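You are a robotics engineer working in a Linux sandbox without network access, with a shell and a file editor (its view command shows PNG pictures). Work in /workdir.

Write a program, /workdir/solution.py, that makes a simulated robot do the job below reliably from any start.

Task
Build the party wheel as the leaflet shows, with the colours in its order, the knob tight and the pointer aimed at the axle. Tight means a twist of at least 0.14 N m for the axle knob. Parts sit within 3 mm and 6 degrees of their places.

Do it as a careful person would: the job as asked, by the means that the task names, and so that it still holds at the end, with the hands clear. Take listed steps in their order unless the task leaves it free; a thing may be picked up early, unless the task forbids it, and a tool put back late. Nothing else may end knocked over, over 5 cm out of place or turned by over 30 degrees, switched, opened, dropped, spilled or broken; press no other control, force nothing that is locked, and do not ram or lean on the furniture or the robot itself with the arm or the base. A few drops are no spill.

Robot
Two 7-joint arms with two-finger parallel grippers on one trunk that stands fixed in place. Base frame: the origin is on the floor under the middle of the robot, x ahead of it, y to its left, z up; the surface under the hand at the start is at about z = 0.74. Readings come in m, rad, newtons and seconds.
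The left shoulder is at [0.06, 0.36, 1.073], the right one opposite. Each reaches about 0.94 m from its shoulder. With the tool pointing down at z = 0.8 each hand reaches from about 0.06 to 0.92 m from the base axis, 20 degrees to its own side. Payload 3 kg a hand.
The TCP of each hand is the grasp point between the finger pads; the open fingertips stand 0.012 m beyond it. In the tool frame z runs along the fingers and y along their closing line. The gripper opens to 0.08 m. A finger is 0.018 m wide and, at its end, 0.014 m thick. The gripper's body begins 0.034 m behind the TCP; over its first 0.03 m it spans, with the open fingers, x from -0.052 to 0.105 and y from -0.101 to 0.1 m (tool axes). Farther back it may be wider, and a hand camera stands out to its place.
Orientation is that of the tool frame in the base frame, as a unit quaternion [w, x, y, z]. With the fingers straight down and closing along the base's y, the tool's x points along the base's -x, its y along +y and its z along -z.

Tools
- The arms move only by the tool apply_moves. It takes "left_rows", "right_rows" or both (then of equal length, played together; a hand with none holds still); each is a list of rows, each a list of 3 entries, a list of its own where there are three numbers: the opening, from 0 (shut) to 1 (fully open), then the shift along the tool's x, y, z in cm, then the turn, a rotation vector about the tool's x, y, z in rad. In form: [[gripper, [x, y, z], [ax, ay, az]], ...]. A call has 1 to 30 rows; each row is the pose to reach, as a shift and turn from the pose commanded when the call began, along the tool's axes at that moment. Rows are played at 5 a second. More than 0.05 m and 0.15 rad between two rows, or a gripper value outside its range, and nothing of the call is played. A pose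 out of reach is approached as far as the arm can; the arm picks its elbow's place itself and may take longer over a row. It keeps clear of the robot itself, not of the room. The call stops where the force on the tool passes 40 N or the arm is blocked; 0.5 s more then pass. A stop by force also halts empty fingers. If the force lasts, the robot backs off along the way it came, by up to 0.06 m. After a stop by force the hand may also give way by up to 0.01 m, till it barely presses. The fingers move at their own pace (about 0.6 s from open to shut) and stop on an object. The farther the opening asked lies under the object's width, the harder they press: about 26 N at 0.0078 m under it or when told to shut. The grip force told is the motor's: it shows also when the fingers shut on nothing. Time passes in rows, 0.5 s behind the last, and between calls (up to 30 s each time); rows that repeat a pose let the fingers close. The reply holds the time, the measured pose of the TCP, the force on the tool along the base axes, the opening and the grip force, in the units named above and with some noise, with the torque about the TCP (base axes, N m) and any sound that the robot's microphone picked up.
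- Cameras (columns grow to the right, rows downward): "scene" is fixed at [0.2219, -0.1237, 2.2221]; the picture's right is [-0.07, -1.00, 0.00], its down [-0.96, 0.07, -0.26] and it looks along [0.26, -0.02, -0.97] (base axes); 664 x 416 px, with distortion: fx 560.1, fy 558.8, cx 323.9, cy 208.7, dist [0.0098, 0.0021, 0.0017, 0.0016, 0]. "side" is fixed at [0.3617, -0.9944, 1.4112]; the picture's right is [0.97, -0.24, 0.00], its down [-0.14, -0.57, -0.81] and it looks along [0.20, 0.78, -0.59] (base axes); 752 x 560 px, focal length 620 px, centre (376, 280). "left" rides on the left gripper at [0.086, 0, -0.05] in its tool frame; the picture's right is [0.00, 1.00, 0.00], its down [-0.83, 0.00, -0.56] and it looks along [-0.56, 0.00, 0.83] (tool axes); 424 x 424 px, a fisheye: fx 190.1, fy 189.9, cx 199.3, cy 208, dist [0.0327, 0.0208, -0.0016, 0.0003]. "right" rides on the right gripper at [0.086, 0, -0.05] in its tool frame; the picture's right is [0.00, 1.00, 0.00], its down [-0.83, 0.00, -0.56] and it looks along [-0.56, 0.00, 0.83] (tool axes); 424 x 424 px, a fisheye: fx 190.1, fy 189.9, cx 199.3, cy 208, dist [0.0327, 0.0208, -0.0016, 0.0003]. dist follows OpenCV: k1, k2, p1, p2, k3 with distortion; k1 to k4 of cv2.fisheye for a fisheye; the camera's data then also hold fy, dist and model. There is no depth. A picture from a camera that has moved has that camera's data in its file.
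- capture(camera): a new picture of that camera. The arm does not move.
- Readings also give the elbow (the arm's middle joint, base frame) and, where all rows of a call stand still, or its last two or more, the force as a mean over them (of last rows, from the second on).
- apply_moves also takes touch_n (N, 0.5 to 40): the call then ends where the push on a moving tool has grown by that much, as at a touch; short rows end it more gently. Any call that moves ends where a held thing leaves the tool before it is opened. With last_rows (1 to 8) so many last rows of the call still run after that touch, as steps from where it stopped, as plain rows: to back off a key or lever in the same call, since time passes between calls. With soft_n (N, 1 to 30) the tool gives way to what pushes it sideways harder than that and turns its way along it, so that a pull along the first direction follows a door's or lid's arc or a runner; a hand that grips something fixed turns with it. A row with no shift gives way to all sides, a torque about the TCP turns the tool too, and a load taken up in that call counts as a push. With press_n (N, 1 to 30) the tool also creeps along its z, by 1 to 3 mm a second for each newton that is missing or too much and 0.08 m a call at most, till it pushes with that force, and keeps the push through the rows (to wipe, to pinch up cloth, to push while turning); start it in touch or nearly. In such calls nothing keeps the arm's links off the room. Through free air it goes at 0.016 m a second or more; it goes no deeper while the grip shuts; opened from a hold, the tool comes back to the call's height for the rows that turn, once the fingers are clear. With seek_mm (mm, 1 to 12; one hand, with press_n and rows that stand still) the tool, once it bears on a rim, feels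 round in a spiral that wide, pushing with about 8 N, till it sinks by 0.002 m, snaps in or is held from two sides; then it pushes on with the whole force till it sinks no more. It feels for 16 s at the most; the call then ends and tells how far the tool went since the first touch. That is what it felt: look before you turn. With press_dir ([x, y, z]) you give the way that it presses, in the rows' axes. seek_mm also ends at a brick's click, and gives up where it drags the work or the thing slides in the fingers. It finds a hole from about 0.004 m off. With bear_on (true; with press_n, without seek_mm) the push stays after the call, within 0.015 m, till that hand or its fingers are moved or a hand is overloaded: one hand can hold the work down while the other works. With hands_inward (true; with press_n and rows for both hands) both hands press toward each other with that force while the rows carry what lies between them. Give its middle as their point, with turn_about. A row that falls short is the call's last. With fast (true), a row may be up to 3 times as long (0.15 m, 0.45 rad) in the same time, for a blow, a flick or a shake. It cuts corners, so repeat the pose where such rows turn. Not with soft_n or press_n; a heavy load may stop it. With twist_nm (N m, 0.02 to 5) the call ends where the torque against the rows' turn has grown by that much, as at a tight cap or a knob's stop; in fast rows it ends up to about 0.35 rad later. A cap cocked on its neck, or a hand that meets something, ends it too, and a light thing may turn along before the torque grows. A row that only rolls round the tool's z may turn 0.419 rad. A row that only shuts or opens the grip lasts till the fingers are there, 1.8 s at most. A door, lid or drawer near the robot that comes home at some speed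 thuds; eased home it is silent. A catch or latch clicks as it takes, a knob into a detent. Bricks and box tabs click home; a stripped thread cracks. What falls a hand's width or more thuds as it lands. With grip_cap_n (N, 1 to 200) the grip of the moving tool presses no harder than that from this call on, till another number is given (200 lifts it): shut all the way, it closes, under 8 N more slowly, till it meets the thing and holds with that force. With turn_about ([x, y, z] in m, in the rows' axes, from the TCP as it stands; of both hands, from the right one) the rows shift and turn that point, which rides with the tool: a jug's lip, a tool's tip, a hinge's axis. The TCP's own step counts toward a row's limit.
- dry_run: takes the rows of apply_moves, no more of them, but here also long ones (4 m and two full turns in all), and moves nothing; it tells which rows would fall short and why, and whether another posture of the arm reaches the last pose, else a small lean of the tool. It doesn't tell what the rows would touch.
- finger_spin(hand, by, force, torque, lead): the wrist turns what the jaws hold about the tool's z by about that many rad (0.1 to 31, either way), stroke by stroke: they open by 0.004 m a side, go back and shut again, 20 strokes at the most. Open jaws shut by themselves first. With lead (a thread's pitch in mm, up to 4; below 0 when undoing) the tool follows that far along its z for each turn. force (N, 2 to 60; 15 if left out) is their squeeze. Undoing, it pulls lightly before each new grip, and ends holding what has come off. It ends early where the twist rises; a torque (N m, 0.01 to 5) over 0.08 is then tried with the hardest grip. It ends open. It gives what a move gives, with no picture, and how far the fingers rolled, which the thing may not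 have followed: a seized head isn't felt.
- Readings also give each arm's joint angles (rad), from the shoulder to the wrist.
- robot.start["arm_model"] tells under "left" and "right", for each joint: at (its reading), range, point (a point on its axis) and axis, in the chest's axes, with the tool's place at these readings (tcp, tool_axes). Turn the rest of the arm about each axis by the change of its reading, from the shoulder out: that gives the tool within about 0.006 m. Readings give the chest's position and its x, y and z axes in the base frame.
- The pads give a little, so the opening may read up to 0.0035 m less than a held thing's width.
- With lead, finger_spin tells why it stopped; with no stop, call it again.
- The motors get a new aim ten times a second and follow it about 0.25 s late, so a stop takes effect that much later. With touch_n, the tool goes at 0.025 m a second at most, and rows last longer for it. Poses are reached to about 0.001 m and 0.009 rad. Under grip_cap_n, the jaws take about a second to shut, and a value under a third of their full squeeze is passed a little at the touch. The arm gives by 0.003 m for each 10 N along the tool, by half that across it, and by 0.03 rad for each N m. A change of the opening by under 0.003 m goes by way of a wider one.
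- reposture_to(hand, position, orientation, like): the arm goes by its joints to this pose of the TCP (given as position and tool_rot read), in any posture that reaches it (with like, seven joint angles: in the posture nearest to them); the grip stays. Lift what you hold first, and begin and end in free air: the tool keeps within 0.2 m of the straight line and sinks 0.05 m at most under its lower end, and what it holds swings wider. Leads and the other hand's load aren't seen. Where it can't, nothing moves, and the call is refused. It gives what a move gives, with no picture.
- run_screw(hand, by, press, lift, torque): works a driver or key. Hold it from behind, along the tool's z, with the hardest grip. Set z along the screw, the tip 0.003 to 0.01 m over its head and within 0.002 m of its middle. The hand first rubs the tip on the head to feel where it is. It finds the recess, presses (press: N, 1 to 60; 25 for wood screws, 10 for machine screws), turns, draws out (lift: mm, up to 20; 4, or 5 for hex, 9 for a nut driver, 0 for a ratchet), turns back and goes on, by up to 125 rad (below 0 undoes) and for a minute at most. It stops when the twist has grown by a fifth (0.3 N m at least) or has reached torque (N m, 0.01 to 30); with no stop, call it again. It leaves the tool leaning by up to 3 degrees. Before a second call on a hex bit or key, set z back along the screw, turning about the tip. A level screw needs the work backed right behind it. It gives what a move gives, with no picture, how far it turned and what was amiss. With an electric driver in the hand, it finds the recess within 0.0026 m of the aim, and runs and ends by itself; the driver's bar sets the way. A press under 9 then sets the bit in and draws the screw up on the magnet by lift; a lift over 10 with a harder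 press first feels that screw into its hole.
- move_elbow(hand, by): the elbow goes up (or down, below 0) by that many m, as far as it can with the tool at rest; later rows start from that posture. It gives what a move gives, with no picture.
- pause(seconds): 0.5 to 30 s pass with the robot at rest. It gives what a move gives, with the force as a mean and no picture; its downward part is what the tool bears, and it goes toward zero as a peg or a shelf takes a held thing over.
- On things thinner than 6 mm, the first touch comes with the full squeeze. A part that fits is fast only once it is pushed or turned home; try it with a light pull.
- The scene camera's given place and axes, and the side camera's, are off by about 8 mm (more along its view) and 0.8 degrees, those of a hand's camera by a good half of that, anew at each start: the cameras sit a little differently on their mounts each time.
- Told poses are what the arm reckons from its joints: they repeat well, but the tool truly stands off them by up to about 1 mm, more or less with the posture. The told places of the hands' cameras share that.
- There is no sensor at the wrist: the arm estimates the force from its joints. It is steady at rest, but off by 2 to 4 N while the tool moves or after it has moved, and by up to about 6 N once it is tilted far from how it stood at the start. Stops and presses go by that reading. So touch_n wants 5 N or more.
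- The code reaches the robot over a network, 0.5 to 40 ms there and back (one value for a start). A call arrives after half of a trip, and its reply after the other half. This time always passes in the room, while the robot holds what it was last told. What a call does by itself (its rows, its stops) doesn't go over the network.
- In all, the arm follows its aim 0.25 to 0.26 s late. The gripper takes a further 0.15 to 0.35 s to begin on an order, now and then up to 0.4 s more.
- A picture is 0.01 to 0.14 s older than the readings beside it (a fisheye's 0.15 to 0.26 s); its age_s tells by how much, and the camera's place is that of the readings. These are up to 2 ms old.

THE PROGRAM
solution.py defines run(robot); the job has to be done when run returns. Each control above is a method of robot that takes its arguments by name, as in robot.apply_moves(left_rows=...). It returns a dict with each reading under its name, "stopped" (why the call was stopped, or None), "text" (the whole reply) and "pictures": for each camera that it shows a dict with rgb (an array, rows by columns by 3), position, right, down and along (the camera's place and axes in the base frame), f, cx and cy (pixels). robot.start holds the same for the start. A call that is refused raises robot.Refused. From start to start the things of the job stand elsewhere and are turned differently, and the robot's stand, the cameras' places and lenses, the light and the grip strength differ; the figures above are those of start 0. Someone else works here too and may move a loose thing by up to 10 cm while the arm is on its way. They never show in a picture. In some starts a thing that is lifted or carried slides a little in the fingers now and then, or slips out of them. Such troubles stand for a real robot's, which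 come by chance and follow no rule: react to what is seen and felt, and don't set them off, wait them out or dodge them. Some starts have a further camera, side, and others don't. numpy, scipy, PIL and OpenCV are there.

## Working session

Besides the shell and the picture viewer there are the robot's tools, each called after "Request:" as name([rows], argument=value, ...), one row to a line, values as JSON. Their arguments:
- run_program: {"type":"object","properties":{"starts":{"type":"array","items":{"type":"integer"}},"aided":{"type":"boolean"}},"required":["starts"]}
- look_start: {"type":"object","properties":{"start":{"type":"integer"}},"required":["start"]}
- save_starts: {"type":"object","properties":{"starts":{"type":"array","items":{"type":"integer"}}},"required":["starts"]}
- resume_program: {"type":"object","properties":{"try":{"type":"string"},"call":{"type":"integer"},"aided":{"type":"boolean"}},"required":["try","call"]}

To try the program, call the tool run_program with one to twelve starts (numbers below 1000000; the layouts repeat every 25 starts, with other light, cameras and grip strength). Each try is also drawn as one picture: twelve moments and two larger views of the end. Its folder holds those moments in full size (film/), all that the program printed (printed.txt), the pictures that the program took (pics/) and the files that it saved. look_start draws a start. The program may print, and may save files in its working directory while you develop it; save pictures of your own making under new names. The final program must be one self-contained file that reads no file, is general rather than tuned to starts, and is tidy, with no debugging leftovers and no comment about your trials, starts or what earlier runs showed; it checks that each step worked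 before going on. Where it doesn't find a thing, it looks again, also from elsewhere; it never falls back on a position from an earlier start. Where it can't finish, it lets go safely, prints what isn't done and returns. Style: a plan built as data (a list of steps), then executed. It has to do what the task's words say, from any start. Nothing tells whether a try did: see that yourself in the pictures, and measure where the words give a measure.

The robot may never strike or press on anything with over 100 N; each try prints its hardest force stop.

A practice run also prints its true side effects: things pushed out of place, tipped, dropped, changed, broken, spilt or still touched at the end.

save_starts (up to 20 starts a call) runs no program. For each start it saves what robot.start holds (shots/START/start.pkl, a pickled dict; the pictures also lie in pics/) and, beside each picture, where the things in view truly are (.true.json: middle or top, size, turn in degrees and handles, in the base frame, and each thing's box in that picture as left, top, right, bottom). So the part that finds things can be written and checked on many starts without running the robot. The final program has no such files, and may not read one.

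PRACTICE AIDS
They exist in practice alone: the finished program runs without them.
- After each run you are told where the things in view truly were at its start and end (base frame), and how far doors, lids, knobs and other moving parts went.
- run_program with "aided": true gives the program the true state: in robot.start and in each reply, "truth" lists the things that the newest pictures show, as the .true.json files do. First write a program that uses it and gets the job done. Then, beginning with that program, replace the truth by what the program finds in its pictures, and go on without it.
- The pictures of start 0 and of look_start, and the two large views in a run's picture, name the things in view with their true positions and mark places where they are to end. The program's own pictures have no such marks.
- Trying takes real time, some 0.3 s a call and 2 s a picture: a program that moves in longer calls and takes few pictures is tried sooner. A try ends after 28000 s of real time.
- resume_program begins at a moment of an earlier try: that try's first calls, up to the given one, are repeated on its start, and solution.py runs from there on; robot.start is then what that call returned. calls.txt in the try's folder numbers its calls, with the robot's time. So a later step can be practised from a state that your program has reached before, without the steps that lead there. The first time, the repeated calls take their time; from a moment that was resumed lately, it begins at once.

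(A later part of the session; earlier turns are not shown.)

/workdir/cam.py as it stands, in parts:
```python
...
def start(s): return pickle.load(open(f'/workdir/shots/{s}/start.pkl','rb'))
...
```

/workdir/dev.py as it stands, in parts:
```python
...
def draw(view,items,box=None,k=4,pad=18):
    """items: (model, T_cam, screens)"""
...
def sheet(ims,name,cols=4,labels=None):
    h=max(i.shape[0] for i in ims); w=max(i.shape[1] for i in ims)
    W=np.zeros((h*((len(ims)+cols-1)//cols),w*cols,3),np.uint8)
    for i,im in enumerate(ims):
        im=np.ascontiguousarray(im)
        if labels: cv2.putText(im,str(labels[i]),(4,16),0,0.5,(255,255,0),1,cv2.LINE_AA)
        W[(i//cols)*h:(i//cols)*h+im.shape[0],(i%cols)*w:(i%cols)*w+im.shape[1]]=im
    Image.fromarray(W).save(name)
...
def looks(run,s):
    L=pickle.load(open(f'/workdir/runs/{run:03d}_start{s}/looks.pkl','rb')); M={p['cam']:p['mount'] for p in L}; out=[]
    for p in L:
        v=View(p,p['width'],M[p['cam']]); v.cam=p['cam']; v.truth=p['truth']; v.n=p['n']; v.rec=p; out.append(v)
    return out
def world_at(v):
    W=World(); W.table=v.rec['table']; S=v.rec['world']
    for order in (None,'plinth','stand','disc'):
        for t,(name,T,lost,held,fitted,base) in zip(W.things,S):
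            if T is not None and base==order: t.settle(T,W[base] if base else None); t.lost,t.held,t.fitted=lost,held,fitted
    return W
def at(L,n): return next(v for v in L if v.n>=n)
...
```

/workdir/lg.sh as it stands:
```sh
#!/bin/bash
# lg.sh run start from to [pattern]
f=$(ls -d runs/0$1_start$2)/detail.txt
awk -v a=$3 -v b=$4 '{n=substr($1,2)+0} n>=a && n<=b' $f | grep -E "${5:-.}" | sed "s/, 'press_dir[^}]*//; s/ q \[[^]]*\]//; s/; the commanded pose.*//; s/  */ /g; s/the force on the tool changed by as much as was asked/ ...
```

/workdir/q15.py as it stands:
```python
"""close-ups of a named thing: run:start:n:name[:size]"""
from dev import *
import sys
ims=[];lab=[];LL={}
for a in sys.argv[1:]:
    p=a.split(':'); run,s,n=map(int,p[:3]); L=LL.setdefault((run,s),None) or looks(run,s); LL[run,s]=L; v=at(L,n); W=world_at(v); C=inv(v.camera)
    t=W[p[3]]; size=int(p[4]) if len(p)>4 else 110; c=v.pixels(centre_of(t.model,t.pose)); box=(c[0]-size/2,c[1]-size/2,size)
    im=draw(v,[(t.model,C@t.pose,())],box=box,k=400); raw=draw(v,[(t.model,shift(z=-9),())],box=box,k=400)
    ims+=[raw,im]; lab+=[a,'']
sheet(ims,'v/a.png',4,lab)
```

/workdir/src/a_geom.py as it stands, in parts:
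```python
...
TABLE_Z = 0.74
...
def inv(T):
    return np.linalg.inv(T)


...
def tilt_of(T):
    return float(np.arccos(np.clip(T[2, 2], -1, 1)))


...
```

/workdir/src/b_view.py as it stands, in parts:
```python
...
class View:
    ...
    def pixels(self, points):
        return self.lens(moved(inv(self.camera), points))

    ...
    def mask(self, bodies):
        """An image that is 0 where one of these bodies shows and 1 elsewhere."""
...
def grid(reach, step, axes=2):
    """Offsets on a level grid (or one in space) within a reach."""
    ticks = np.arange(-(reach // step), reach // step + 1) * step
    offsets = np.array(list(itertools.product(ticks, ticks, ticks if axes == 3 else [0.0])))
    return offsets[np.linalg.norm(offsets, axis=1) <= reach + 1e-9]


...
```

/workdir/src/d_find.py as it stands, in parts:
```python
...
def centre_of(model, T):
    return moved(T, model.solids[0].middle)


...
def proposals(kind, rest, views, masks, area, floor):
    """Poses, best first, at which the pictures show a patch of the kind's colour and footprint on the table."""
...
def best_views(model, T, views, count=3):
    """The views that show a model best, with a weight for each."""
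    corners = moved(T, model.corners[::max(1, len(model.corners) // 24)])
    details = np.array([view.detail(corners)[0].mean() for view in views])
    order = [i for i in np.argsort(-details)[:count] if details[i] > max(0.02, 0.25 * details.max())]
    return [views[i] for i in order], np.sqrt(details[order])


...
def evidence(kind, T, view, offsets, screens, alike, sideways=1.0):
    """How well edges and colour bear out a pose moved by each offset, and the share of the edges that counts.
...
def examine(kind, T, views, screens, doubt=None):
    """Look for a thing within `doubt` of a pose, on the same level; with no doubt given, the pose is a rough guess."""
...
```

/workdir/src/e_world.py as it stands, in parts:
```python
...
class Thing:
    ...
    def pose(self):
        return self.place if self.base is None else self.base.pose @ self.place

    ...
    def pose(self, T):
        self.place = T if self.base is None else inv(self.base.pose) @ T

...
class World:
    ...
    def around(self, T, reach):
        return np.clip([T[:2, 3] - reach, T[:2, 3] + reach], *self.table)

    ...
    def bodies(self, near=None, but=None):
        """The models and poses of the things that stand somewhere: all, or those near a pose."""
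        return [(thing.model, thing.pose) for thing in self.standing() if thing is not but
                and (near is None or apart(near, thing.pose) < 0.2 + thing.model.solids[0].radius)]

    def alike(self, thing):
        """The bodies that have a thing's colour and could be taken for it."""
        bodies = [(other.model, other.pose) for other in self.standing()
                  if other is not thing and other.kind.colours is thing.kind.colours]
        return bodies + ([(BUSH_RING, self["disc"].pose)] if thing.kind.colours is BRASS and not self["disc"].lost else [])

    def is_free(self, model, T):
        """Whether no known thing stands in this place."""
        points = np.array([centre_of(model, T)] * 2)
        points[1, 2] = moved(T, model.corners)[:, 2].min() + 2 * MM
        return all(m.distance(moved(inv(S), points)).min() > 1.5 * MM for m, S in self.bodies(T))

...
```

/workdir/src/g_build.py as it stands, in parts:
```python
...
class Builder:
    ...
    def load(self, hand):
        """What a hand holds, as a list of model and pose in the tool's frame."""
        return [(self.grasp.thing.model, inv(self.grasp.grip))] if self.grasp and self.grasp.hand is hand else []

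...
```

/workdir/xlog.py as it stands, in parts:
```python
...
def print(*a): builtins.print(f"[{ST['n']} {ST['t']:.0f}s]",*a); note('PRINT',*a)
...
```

View /workdir/v/a.png

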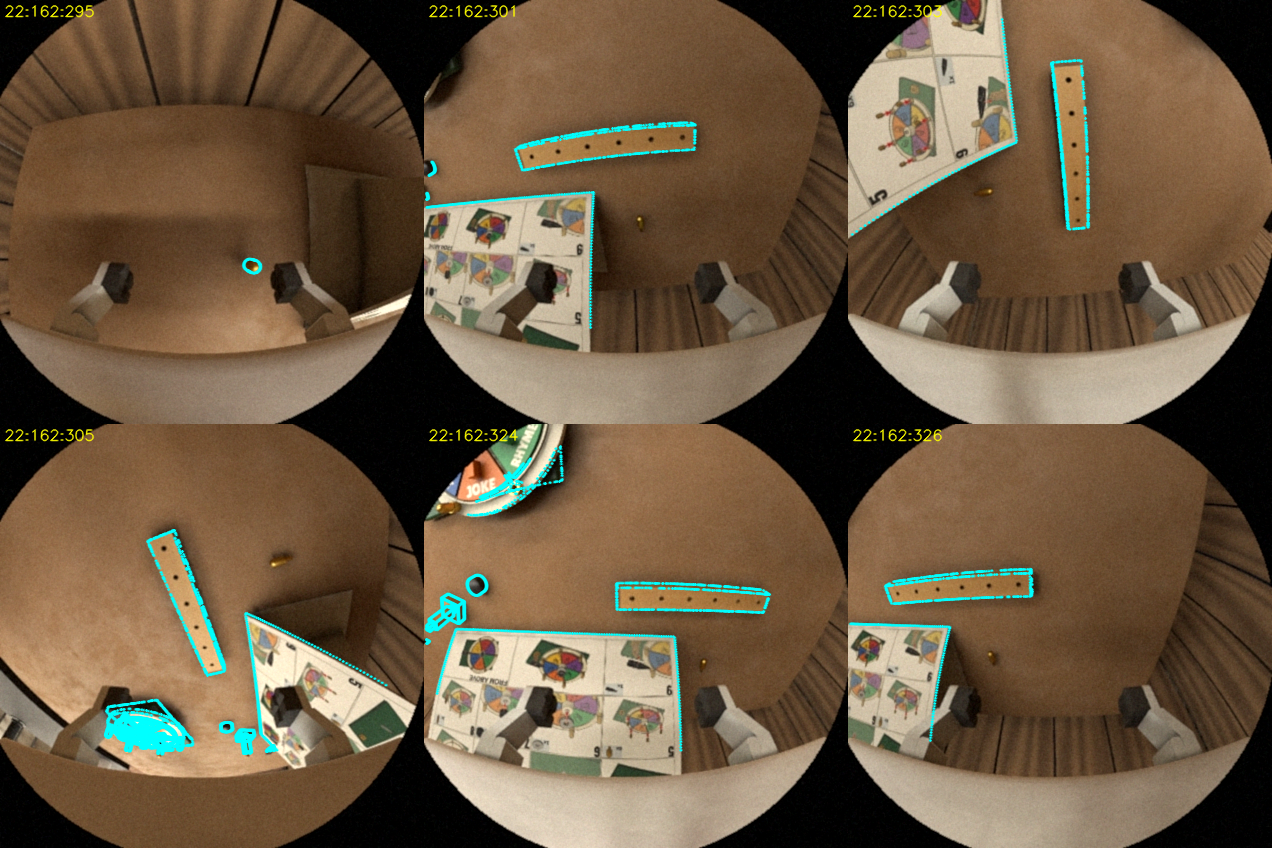

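```bash
cd /workdir && export OMP_NUM_THREADS=1 && cat > q17.py <<'E'
from dev import *
import time
L=looks(22,162); V=[at(L,n) for n in (301,303,305)]
W=world_at(V[0]); t=[t for t in W.things if t.name=='peg' and t.lost][0]; print(t.pose[:3,3], W.table)
kind=t.kind; area=W.around(t.pose,0.22)
for views in (V[:1],V):
  masks=[v.mask(W.bodies()) for v in views]
  for rest,_ in kind.rests:
    for T in proposals(kind,rest,views,masks,area,TABLE_Z)[:4]:
        f=examine(kind,T,views,W.bodies(T)); ev=[evidence(kind,f.pose,v,grid(0,1),W.bodies(f.pose),[]) for v in views]
        print(len(views),round(tilt_of(rest),1),T[:3,3],W.is_free(kind.model,T),f.pose[:3,3],'score %.2f edges %.2f sight %.2f'%(f.score,f.edges,f.sight),np.round([e[0][0]/(e[1][0]+1e-9) for e in ev],2))
print([x for x in V[0].truth if 'peg' in x['name']])
E
python q17.py
```

```text
[0.914 0.279 0.733] [[ 0.29  -0.685]
 [ 1.11   0.585]]
1 0.0 [0.902 0.278 0.74 ] True [0.909 0.275 0.74 ] score 0.19 edges 0.19 sight 0.58 [0.49]
1 0.0 [1.028 0.184 0.74 ] False [1.021 0.174 0.74 ] score -0.11 edges -0.11 sight 0.19 [-0.12]
1 0.0 [0.928 0.228 0.74 ] True [0.923 0.23  0.74 ] score 0.09 edges 0.09 sight 0.52 [0.22]
1 0.0 [0.948 0.22  0.74 ] True [0.936 0.216 0.74 ] score 0.14 edges 0.14 sight 0.49 [0.21]
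1 1.6 [0.896 0.275 0.746] True [0.936 0.277 0.746] score 0.25 edges 0.25 sight 0.54 [0.6]
1 1.6 [1.107 0.183 0.746] True [1.092 0.186 0.746] score 0.00 edges 0.00 sight 0.31 [0.29]
1 1.6 [0.99  0.223 0.746] True [0.941 0.208 0.746] score 0.11 edges 0.11 sight 0.45 [0.27]
1 1.6 [1.033 0.194 0.746] True [1.047 0.193 0.746] score 0.04 edges 0.04 sight 0.29 [0.2]
3 0.0 [1.08  0.144 0.74 ] True [1.076 0.138 0.74 ] score 0.03 edges 0.03 sight 0.36 [0.   0.   0.13]
3 0.0 [1.05  0.172 0.74 ] True [1.05  0.168 0.74 ] score 0.05 edges 0.05 sight 0.41 [0.13 0.   0.04]
3 0.0 [1.028 0.184 0.74 ] False [1.024 0.185 0.74 ] score -0.05 edges -0.05 sight 0.37 [-0.1   0.    0.05]
3 0.0 [1.02 0.11 0.74] False [1.028 0.103 0.74 ] score 0.07 edges 0.07 sight 0.30 [0.  0.  0.2]
3 1.6 [0.896 0.275 0.746] True [0.936 0.278 0.746] score 0.27 edges 0.27 sight 0.67 [0.62 0.68 0.57]
3 1.6 [1.122 0.127 0.746] True [1.107 0.155 0.746] score 0.02 edges 0.02 sight 0.34 [-0.06  0.    0.18]
3 1.6 [1.114 0.061 0.746] True [1.116 0.047 0.746] score 0.05 edges 0.05 sight 0.30 [0.   0.   0.13]
3 1.6 [1.063 0.19  0.746] True [1.045 0.193 0.746] score 0.05 edges 0.05 sight 0.39 [0.11 0.   0.13]
[{'name': 'wheel peg', 'centre': [0.92, 0.279, 0.746], 'size': [0.012, 0.012, 0.033], 'yaw': 93.0, 'tilt': 90, 'foot_top_z': [0.739, 0.753]}, {'name': 'wheel peg', 'centre': [0.554, 0.063, 0.793], 'size': [0.012, 0.012, 0.033], 'yaw': 42.0, 'tilt': 0, 'foot_top_z': [0.777, 0.81]}, {'name': 'wheel peg', 'centre': [0.473, 0.019, 0.793], 'size': [0.012, 0.012, 0.033], 'yaw': 161.0, 'tilt': 0, 'foot_top_z': [0.777, 0.81]}, {'name': 'wheel peg', 'centre': [0.631, -0.076, 0.794], 'size': [0.012, 0.012, 0.033], 'yaw': 147.0, 'tilt': 0, 'foot_top_z': [0.777, 0.81]}, {'name': 'wheel peg', 'centre': [0.472, -0.074, 0.793], 'size':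 [0.012, 0.012, 0.033], 'yaw': -80.0, 'tilt': 0, 'foot_top_z': [0.777, 0.81]}, {'name': 'wheel peg', 'centre': [0.551, -0.12, 0.793], 'size': [0.012, 0.012, 0.033], 'yaw': -43.0, 'tilt': 0, 'foot_top_z': [0.777, 0.81]}]
```

```bash
cd /workdir && for d in runs/01[7-9]* runs/02*; do echo "== $d"; grep -hE "left the tool|slipped" $d/detail.txt 2>/dev/null | grep -v PRINT | sed "s/ q \[[^]]*\]//; s/  */ /g; s/; the commanded.*//" | cut -c1-170; grep -hE "found|moved|slid" $d/printed.txt | cut -c1-110 | head -8; done
```

```text
== runs/017_start110
== runs/018_start105
== runs/018_start111
== runs/018_start112
== runs/018_start124
== runs/019_start101
== runs/019_start110
== runs/020_start110
[228 380s] l 13 [ 426.4 -125.3 128.5] F [-0.6 1.2 1.2] w 0.0 heard: thud | stopped in row 13 (left hand): the held thing left the tool
[253 419s] l 4 [836.6 417.5 76.6] F [-1.9 0.7 1.6] w 0.0 stopped in row 1 (left hand): the held thing left the tool
== runs/020_start125
[31 72s] moved plinth 94 err[1.1 0.7 0. ] tilt 0
[239 401s] moved peg 55 err[-7.  54.2 -0.2] tilt 90
[256 429s] moved peg 51 err[ 7.7  5.9 -0.2] tilt 90
== runs/020_start130
[314 550s] moved peg 147 err[ 0.8  0.  -0.2] tilt 90
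[314 550s] moved peg 73 err[ 6.5  2.7 -0.2] tilt 90
[316 560s] moved peg 40 err[-0.2 -0.6 -0.2] tilt 90
== runs/020_start133
[140 255s] r 17 [ 597.8 -257. 112.5] F [-0.2 2.1 -0.1] w 0.0 stopped in row 14 (right hand): the held thing left the tool
== runs/020_start138
[25 64s] moved ring 84 err[-7.9 -3.   0. ] tilt 0
[339 581s] pegs into the rim: not found: peg
== runs/020_start149
== runs/021_start110
== runs/021_start130
[119 224s] moved blue wedge 83 err[ 0.  -0.4 -0.1] tilt 0
[346 776s] found pointer [ 837.8 -364.8    0. ] tilt 0 
== runs/021_start138
[50 101s] l 4 [499.4 302.6 77.8] F [ 0.9 -0.1 0.5] w 0.0 stopped in row 4 (left hand): the held thing left the tool
[53 104s] found disc [499.5 302.8   0. ] tilt 0 err[-0.5  0.8  0. ] tilt 0
== runs/021_start149
[32 84s] found ring [840.8 213.6   0. ] tilt 0 err[ 0.8 -0.4  0. ] tilt 0
[186 368s] found red wedge [ 928.9 -365.1    0. ] tilt 0 err[-0.1 -0.1 -0.1] tilt 0
[194 393s] found red wedge [ 914.1 -382.1    0. ] tilt 0 err[-0.9 -0.1 -0.1] tilt 0
[202 416s] found red wedge [ 883.2 -393.3    0. ] tilt 0 err[ 0.2  0.7 -0.1] tilt 0
[220 452s] found red wedge [ 843.3 -412.6    0. ] tilt 0 err[ 0.3  0.4 -0.1] tilt 0
[409 941s] found pointer [ 772.1 -144.2    0. ] tilt 0 
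[416 953s] found pointer [ 772.3 -144.2    0. ] tilt 0 
[423 971s] found pointer [ 772.  -144.1    0. ] tilt 0 
== runs/022_start153
[391 882s] found pointer [553.4 -51.8  22.1] tilt 14 
[406 958s] found pointer [637.7 -59.1   6.9] tilt 32 
[408 984s] moved pointer 158 
[413 999s] found pointer [480.3 -98.3   0. ] tilt 0 
[442 1095s] found pointer [ 525.7 -151.2    0. ] tilt 0 
[470 1204s] found pointer [ 549.2 -249.6    0. ] tilt 0 
[498 1312s] found pointer [ 592.3 -310.9   -0.9] tilt 36 
[500 1345s] found pointer [ 768.1 -225.5    0. ] tilt 0 
== runs/022_start159
[31 75s] r 4 [ 772.1 -230.7 64.7] F [-1.4 1.6 0.3] w 0.0 stopped in row 4 (right hand): the held thing left the tool
[24 63s] moved ring 61 err[ 1.3 -0.1  0. ] tilt 0
[34 80s] found ring [ 764.8 -235.2    0. ] tilt 0 err[-0.2 -0.2  0. ] tilt 0
[224 406s] slid peg 3.1 err[-1.8 -1.1 -1.5] tilt 2 vs 4
== runs/022_start162
[160 285s] r 4 [ 778.3 -558.2 76.4] F [ 0.5 -2.3 -0.3] w 0.0 stopped in row 2 (right hand): the held thing left the tool
[163 292s] found green wedge [ 778.  -558.2    0. ] tilt 0 err[ 0.  -0.2 -0.1] tilt 0
[165 298s] moved green wedge 59 err[-1.3  0.2 -0.1] tilt 0
[203 355s] found peg [684.1 138.3   0. ] tilt 0 err[3.1 0.3 0.3] tilt 0
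[341 635s] found peg [652.1 -31.7   5.8] tilt 90 err[ 23.2  60.5 -48.2] tilt 0
[357 683s] found peg [ 520.5 -206.5   27.7] tilt 81 err[  4.5 -41.1 -22.6] tilt 0
[369 726s] found peg [ 509.2 -115.6   29.2] tilt 19 err[-21.2  52.5  -8.4] tilt 0
[382 781s] found peg [ 479.7 -116.7   31.6] tilt 15 err[-6.8 32.8 -5.6] tilt 0
[395 827s] found peg [463.5 -89.5  32.1] tilt 13 err[ 24.5 -16.7  -5. ] tilt 0
== runs/022_start168
[253 472s] l 4 [735.9 191.6 79.9] F [-0.7 0.2 0.7] w 0.0 stopped in row 1 (left hand): the held thing left the tool
[197 371s] slid peg 2.3 err[ 1.   1.2 -0.8] tilt 0 vs 1
[256 475s] found peg [735.  190.4   0. ] tilt 0 err[-0.  -0.6  0.3] tilt 0
[367 844s] found pointer [ 767.1 -350.2    0. ] tilt 0 
== runs/022_start171
[26 69s] moved ring 61 err[ 0.3 -0.5  0. ] tilt 0
== runs/022_start173
[31 71s] moved plinth 98 err[ 0.9 -0.5  0. ] tilt 0
[71 136s] slid yellow wedge 2.8 err[ 0.8  0.3 -0.3] tilt 4 vs 2
[108 200s] slid purple wedge 2.9 err[ 0.6 -0.2 -0.9] tilt 3 vs 1
[354 793s] found pointer [ 790.6 -481.9    0. ] tilt 0 
```

```bash
cd /workdir && export OMP_NUM_THREADS=1 && cat > q18.py <<'E'
from dev import *
ims=[];lab=[]
for run,s,name,ns in ((22,162,'peg',(341,357,369,382,395,408,424,436,452,480)),(22,153,'pointer',(391,406,413,442,470,498))):
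    L=looks(run,s)
    for n in ns:
        nxt=at(L,n+1); W=world_at(nxt); t=[t for t in W.things if t.name==name and not t.fitted][0]
        V=[v for v in L if n-30<=v.n<=n]; V,w=best_views(t.model,t.pose,V,5)
        ev=[evidence(t.kind,t.pose,v,grid(0,1),W.bodies(t.pose,t),W.alike(t)) for v in V+[nxt]]
        print(s,n,(1000*t.pose[:3,3]).round(),'ev',np.round([e[0][0]/(e[1][0]+1e-9) for e in ev],2),'cnt',np.round([e[1][0] for e in ev],2),'w',w.round(2))
        v=V[0]; c=v.pixels(centre_of(t.model,t.pose)); ims.append(draw(v,[(t.model,inv(v.camera)@t.pose,())],box=(c[0]-55,c[1]-55,110),k=300)); lab.append(f'{s} {n}')
sheet(ims,'v/a.png',4,lab)
E
python q18.py
```

```text
162 341 [652. -32. 746.] ev [0.39 0.13 0.26 0.4  0.   0.  ] cnt [1. 1. 1. 1. 0. 0.] w [0.66 0.64 0.63 0.44 0.42]
162 357 [ 521. -206.  768.] ev [ 0.42  0.7  -0.01  0.6   0.17  0.02] cnt [1. 1. 1. 1. 1. 1.] w [0.81 0.69 0.65 0.54 0.51]
162 369 [ 509. -116.  769.] ev [-0.01  0.56  0.37  0.48  0.51] cnt [1.   1.   1.   1.   0.06] w [1.74 0.96 0.93 0.93]
162 382 [ 480. -117.  772.] ev [0.21 0.21 0.37 0.52 0.16 0.32] cnt [1. 1. 1. 1. 1. 1.] w [1.25 0.96 0.89 0.84 0.74]
162 395 [464. -89. 772.] ev [ 0.06  0.1   0.16  0.26  0.26 -0.09] cnt [1.   1.   0.73 1.   1.   0.79] w [1.12 0.96 0.94 0.85 0.78]
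162 408 [ 509. -107.  790.] ev [0.34 0.26 0.52 0.44 0.26 0.31] cnt [0.81 0.8  0.79 0.78 0.83 0.86] w [1.4  1.03 0.8  0.78 0.74]
162 424 [521.  29. 764.] ev [0.56 0.28 0.05 0.01 0.01 0.23] cnt [1. 1. 1. 1. 1. 1.] w [0.86 0.79 0.75 0.7  0.61]
162 436 [555.   2. 786.] ev [0.4  0.27 0.42 0.38 0.42 0.24] cnt [0.14 0.71 0.76 0.68 0.82 0.7 ] w [0.91 0.85 0.77 0.75 0.69]
162 452 [640.  86. 786.] ev [ 0.29  0.42 -0.32  0.36 -0.03  0.32] cnt [0.88 0.71 0.72 0.79 0.75 0.92] w [0.79 0.64 0.6  0.59 0.56]
162 480 [593. 108. 759.] ev [0.37 0.54 0.15 0.22 0.36 0.37] cnt [1. 1. 1. 1. 1. 1.] w [0.88 0.82 0.74 0.74 0.73]
153 391 [553. -52. 762.] ev [0.28 0.26 0.13 0.48 0.06 0.27] cnt [1. 1. 1. 1. 1. 1.] w [1.05 0.9  0.78 0.75 0.72]
153 406 [638. -59. 747.] ev [0.56 0.41 0.35 0.18 0.65 0.35] cnt [1. 1. 1. 1. 1. 1.] w [0.97 0.74 0.73 0.7  0.54]
153 413 [480. -98. 740.] ev [0.   0.47 0.4  0.18 0.47 0.  ] cnt [0. 1. 1. 1. 1. 0.] w [0.78 0.73 0.67 0.61 0.61]
153 442 [ 526. -151.  740.] ev [-0.17  0.51  0.47  0.33  0.42  0.  ] cnt [1. 1. 1. 1. 1. 0.] w [0.88 0.73 0.63 0.61 0.6 ]
153 470 [ 549. -250.  740.] ev [0.   0.   0.41 0.   0.44 0.  ] cnt [0. 0. 1. 0. 1. 0.] w [0.92 0.73 0.64 0.62 0.6 ]
153 498 [ 592. -311.  739.] ev [0.11 0.42 0.41 0.57 0.23 0.52] cnt [1. 1. 1. 1. 1. 1.] w [0.9  0.73 0.65 0.61 0.58]
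```

View /workdir/v/a.png

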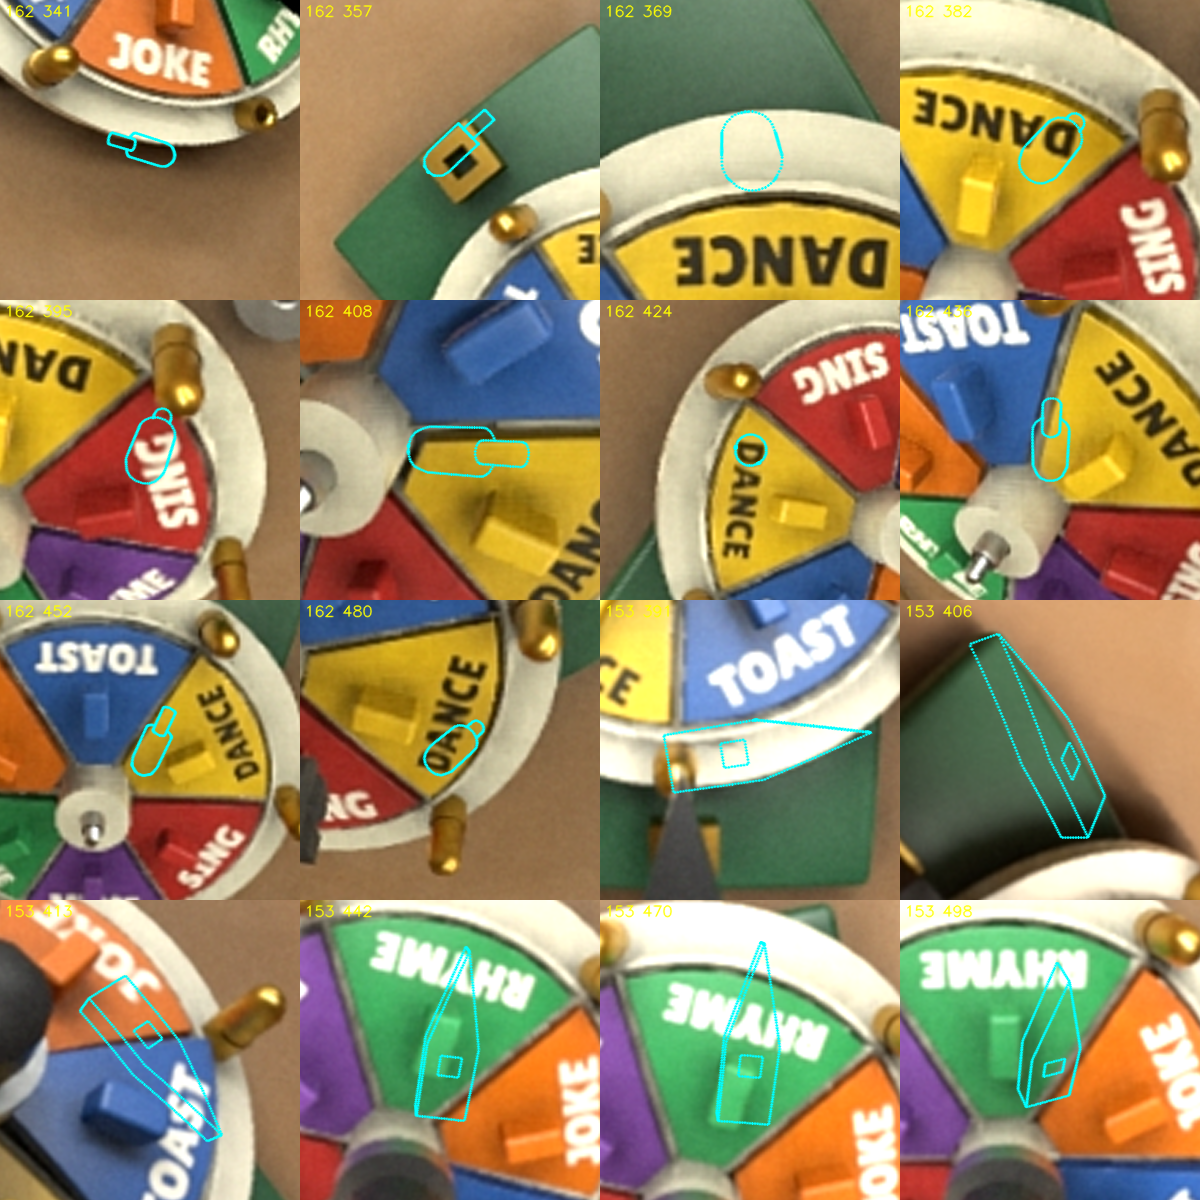

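```bash
cd /workdir && cat xtow.py; W=200 ./lg.sh 22 153 335 376; cat runs/022_start153/calls.txt | sed -n 365,378p
```

```text
_bp=build_plan
def build_plan(order):
    P=_bp(order); return P
_co=Builder.carry_out
def carry_out(self,step):
    things=[t for t in self.world.things if t.name in step.seats and t.pose[0,3]>0.84]
    for t in things:
        if grasps(t,t.pose,self.hands,self.room(t)): continue
        try:
            for cost,g,goal in self.tows(step,t)[:8]:
                if self.can_carry(g,goal):
                    T=t.pose@g.grip
                    print('TOW',t.name,'cost %.1f lean %.0f slack %.3f wind %.2f'%(cost,np.degrees(np.arcsin(T[2,0])),g.hand.slack(T),g.hand.wind(T)),1000*t.pose[:2,3],'to',1000*goal[:2,3])
                    if self.approach(g):
                        self.tow(g); self.find_lost([t]); print('   now',1000*t.pose[:3,3],np.degrees(tilt_of(t.pose)),verr(t))
                    else: print('no approach')
                    break
        except Trouble as e: print('trouble',e); self.recover()
Builder.carry_out=carry_out
[335 757s] r 2 [ 723.6 -212.2 90.5] F [-1.6 -0.7 -0.9] w 29.7 
[336 759s] r 8 {'touch_n': 10} [ 723.3 -212.5 54.8] F [-1. -0.1 -0.3] w 29.7 
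[337 760s] r 1 [ 723.3 -212.5 54.5] F [-0.1 -0.2 -1.4] w 15.4 
[338 760s] hold post J [ 0.4 0. -0.1] [0. 0.3 0.2] vs 0
[339 762s] r 4 [ 723. -212.3 105.1] F [-1.7 -0.1 -1. ] w 15.4 
[340 765s] r 9 [580.4 -19.1 151.9] F [ 0.6 0.3 -1.1] w 15.4 
[341 765s] look right disc s-1.00 d1.0/-0.3 err[-0.2 1.3 0. ] tilt 0
[341 765s] hold post C [0.1 0.1 0. ] [0. 0.3 0.1] vs 0
[342 770s] r 14 {'touch_n': 8} [580.7 -20.2 85.8] F [-0.6 -1.1 0.5] w 15.4 
[343 770s] look right disc s-1.00 d0.2/0.0 err[-0.2 1.1 0. ] tilt 0
[343 770s] hold post C [ 0.2 -0. 0.1] [0. 0.5 0. ] vs 0
[344 772s] r 2 [578.8 -18.7 84.4] F [ 0.6 -2.2 -1.1] w 15.4 
[345 773s] r 2 [579.8 -19.9 84.4] F [-0.8 1. 0.5] w 15.4 
[346 774s] r 2 [580.3 -19.2 84.2] F [-1. 0.3 0.9] w 15.4 
[347 776s] r 10 {'touch_n': 6} [580.1 -19. 79.9] F [-1.7 -0.5 -0.2] w 15.4 row 6: TOUCH
[348 778s] r 8 {'touch_n': 6} [580. -19.9 67.3] F [-1.8 -0.8 2.2] w 15.4 row 8: TOUCH
[348 778s] insert True
[349 779s] r 1 [580.1 -19.9 67.3] F [0.8 0.2 1.9] w 29.4 
[350 780s] r 4 [579.8 -20.1 116.9] F [ 1.2 -1.7 -0.6] w 29.4 
[351 780s] look right disc s-1.00 d0.3/-0.1 err[-0.3 1.4 0. ] tilt 0
[351 780s] SITS post True 0.40/0.5 0.39/0.6 
[351 780s] CHOOSE fit_in pointer right at [ 839.8 -414.8 0. ] lean 25 roll 168 cost 2.7 slack 0.081 to [579.8 -19.8]
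[352 786s] r 18 [ 838.4 -415.5 66.8] F [-1.2 0.7 -0.6] w 34.5 
[353 786s] look right pointer s0.56 d0.7/-0.2 
[354 788s] r 2 [ 839.5 -415.1 51.5] F [-1.6 -0.2 -0.9] w 34.5 
[355 790s] r 7 {'touch_n': 10} [ 838.8 -415.2 17.5] F [-1.6 -0.4 0.7] w 34.5 
[356 791s] r 1 [ 838.8 -415.2 17.5] F [-3.5 -1. -0.2] w 19.1 
[357 791s] hold pointer J [-0.1 0.1 0.5] [ 0. -0.1 -0.1] vs 1
[358 793s] r 4 [ 839.2 -414.9 66.7] F [-1.2 0.4 -0.5] w 19.1 
[359 798s] r 22 [578.8 -20. 120. ] F [-0.3 0.5 -0.9] w 19.1 
[360 798s] look right disc s-1.00 d0.4/0.2 err[-0.4 1.1 0. ] tilt 0
[360 798s] hold pointer C [ 0.1 -0. 0. ] [ 0. -0. -0.] vs 0
[361 801s] r 3 {'touch_n': 8} [580.4 -18.5 110.3] F [ 0.1 -1.6 0.4] w 19.1 
[362 801s] look right disc s-1.00 d0.1/-0.0 err[-0.3 0.9 0. ] tilt 0
[362 801s] hold pointer C [ 0.1 -0. -0. ] [ 0.1 -0. -0.1] vs 0
[363 804s] r 2 [579.5 -20.9 108.4] F [0.5 1.9 0.9] w 19.1 
[364 805s] r 2 [579.8 -19.1 109.5] F [-0.2 1. -0.3] w 19.1 
[365 806s] r 2 [579.8 -19.5 108.2] F [ 0.3 0.8 -0.4] w 19.1 
[366 808s] r 9 {'touch_n': 6} [579.8 -18.9 93.6] F [-1. -0.4 3.4] w 19.1 
[366 808s] insert True
[367 809s] r 1 [579.4 -19.1 91.9] F [0.2 1.2 0.5] w 34.0 
[368 810s] r 4 [579.5 -19.8 141.8] F [-1. 0.7 0.2] w 34.0 
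[369 810s] look right disc s-1.00 d0.3/0.0 err[-0. 1. 0.] tilt 0
[370 815s] r 14 [579.5 -20.1 165.8] F [-0.3 -0.5 -1.7] w 80.0 
[371 815s] look right 
[372 819s] r 8 [579.2 -20.2 165.5] F [-0.2 -0.1 -0.5] w 80.0 
[373 819s] look right 
[373 819s] SITS pointer False 0.42/3.4 0.42/3.7 0.42/3.4 0.41/3.6 0.41/3.1 0.41/3.3 
[373 819s] PRINT sits pointer False 0.42/3.4 0.42/3.7 0.42/3.4 0.41/3.6 0.41/3.1 0.41/3.3 
[373 819s] PRINT pointer onto the post: the pointer does not sit right
[374 826s] r 23 [553.3 -36.3 199.5] F [-0.5 0.8 -1.3] w 80.0 
[375 826s] look right 
[376 833s] r 13 [564. 5.2 200. ] F [-0.6 -1.4 -0.6] w 80.0 
365 775.5 s apply_moves
366 777.8 s apply_moves
367 779.2 s apply_moves
368 780.5 s apply_moves
369 780.9 s capture
370 782.2 s dry_run
371 786.4 s apply_moves
372 786.8 s capture
373 787.9 s apply_moves
374 789.8 s apply_moves
375 790.9 s apply_moves
376 791.2 s capture
377 792.9 s apply_moves
378 798.0 s apply_moves
```

```bash
cd /workdir && export OMP_NUM_THREADS=1 && python q15.py 22:153:351:post:130 22:153:360:post:130 22:153:362:post:130 22:153:371:pointer:130 22:153:373:pointer:130 22:153:379:post:100
```

```text
(no output)
```

View /workdir/v/a.png

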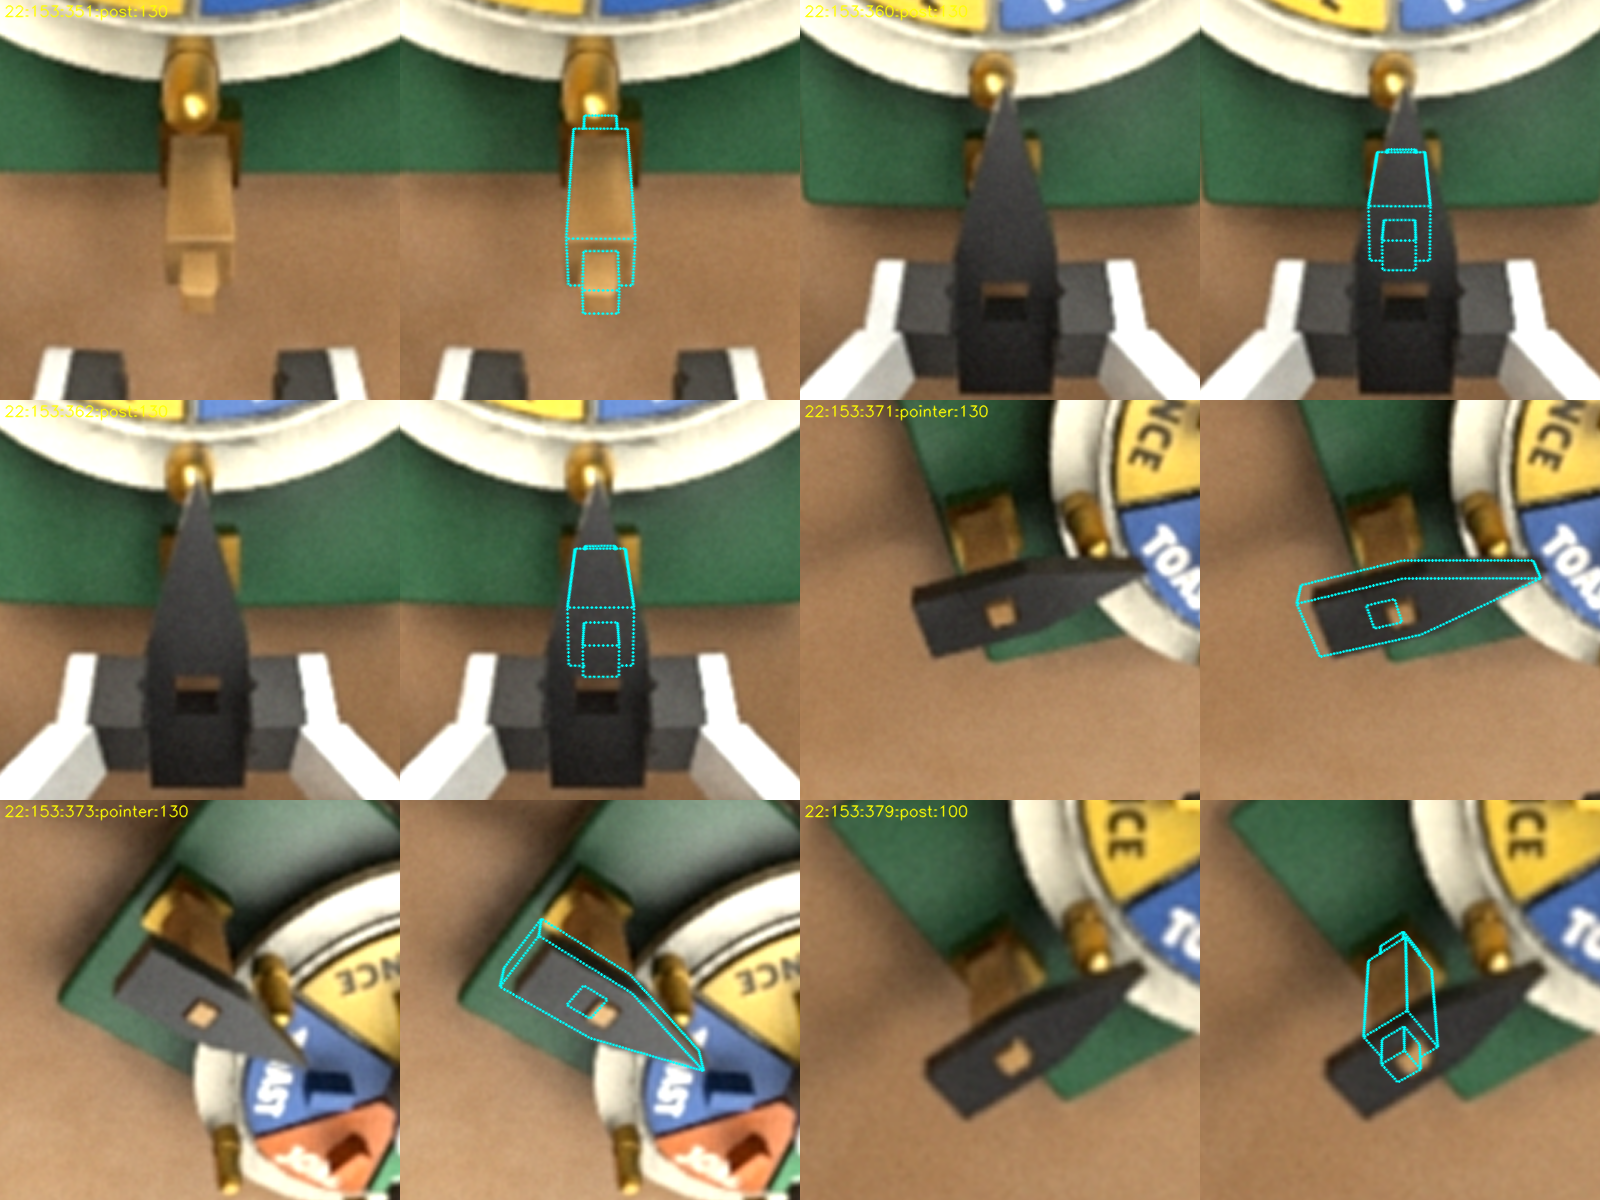

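```bash
cd /workdir && export OMP_NUM_THREADS=1 && cat > q19.py <<'E'
from dev import *
for run,s in ((22,153),(22,159),(22,168),(22,171),(22,173),(21,110),(21,130),(21,149)):
    L=looks(run,s); print('==',s)
    last=None
    for v in L:
        d={x['name']:x for x in v.truth}
        r=[(k,d[k]['centre'],d[k]['tilt'],d[k]['yaw']) for k in ('pointer post','pointer') if k in d and d[k]['centre'][2]>0.785]
        if r and r!=last: print(v.n,r,[d[k]['centre'] for k in ('wheel disc',) if k in d]); last=r
E
python q19.py; ls runs/022_start153; python q15.py 22:153:371:plinth:200 22:153:373:plinth:200
```

```text
== 153
== 159
== 168
== 171
== 173
== 110
== 130
== 149
calls.txt
detail.txt
film
film.png
looks.pkl
pics
printed.txt
solution.py
```

View /workdir/v/a.png

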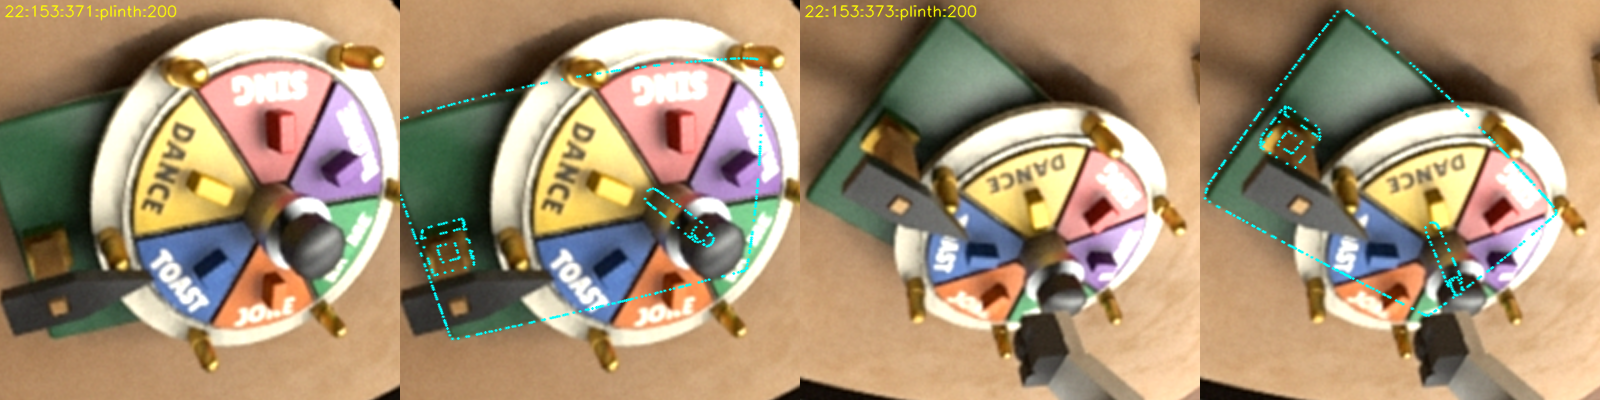

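```bash
cd /workdir && export OMP_NUM_THREADS=1 && cat p8.py; cat > p9.py <<'E'
from dev import *
import pickle
L=looks(22,162); v=at(L,295); W=world_at(v); t=[t for t in W.things if t.name=='peg' and not t.fitted][0]
S=pickle.load(open('shots/112/start.pkl','rb')) if False else start(112) if False else None
class R: start={'chest position':[0,0,1.0729],'arm_model':{'left':{'point':[[0.06,0.36,0.0]]}}}
import glob
f=sorted(glob.glob('shots/*/start.pkl')); print(f[:30])
S=pickle.load(open('shots/12/start.pkl','rb')); print(S['arm_model']['left'],S['chest position'])
E
python p9.py
```

```text
from p1 import *
def one(a):
  s,name=a
  R=Fake(); B=Builder(R); W=B.world=layout(s)
  t=max([t for t in W.things if t.name==name],key=lambda t:t.pose[0,3]); h=B.hands[int(t.pose[1,3]<0)]
  room=Room([(o.model,o.pose) for o in W.standing() if o is not t]); out=[]
  for yaw,lean,side in itertools.product(range(0,360,5),(-26,-15,0,15,25,35,45),(-25,-20,-12,0,12,20,25)):
    l=np.radians(lean); depth=FINGER_TIP*np.cos(l)+FINGER_HALF*abs(np.sin(l))
    tool=shift(*t.pose[:2,3],TABLE_Z+0.0147+depth)@spin(np.radians(yaw))@DOWN@pose(turn=(np.radians(side),0,0))@pitch(l)
    sl,wi=h.slack(tool),h.wind(tool)
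    if sl<0 or wi>2.8: continue
    b=room.clearance(h.body(tool)); f=room.clearance(h.fingers(tool,.0256))
    if b>0: out.append((yaw,lean,side,sl*1e3,wi,b*1e3,f*1e3,tool[2,2],tool[:2,2]@unit(tool[:2,3]-h.shoulder[:2]),room.strain(h,tool,.0256)))
  for sd in (12,20,25):
    print(s,sd); print(np.array(sorted([o for o in out if abs(o[2])==sd],key=lambda o:(o[-1],-min(o[3],o[5],(2.9-o[4])*50))))[:8].round(2))
one((112,'peg'))
['shots/0/start.pkl', 'shots/1/start.pkl', 'shots/10/start.pkl', 'shots/11/start.pkl', 'shots/12/start.pkl', 'shots/13/start.pkl', 'shots/14/start.pkl', 'shots/15/start.pkl', 'shots/16/start.pkl', 'shots/17/start.pkl', 'shots/18/start.pkl', 'shots/19/start.pkl', 'shots/2/start.pkl', 'shots/20/start.pkl', 'shots/21/start.pkl', 'shots/22/start.pkl', 'shots/23/start.pkl', 'shots/24/start.pkl', 'shots/3/start.pkl', 'shots/4/start.pkl', 'shots/5/start.pkl', 'shots/6/start.pkl', 'shots/7/start.pkl', 'shots/8/start.pkl', 'shots/9/start.pkl']
{'at': [-0.04189, -0.10228, 0.06423, 2.2033, 0.00768, 1.04057, 0.01833], 'range': [[-2.86234, 2.86234], [-1.72788, 1.72788], [-2.86234, 2.86234], [0.10472, 3.03687], [-2.86234, 2.86234], [-0.57596, 3.12414], [-3.64774, 2.07694]], 'point': [[0.06, 0.36, 0.0], [0.06, 0.36, 0.0], [0.0277, 0.3586, 0.3143], [0.1098, 0.3568, 0.3228], [0.4827, 0.3494, 0.1997], [0.4827, 0.3494, 0.1997], [0.5707, 0.3478, 0.0927]], 'axis': [[0.0, 0.0, -1.0], [-0.0419, 0.9991, 0.0], [0.1021, 0.0043, -0.9948], [0.022, 0.9997, 0.0066], [-0.8625, 0.0156, 0.5059], [0.0181, 0.9998, 0.0], [0.0001, 0.0, 1.0]], 'slides': [False, False, False, False, False, False, False], 'tcp': [0.5707, 0.3478, -0.0073], 'tool_axes': [[-1.0, -0.0002, 0.0001], [-0.0002, 1.0, 0.0], [-0.0001, 0.0, -1.0]]} [0.0, -0.0, 1.073]
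```

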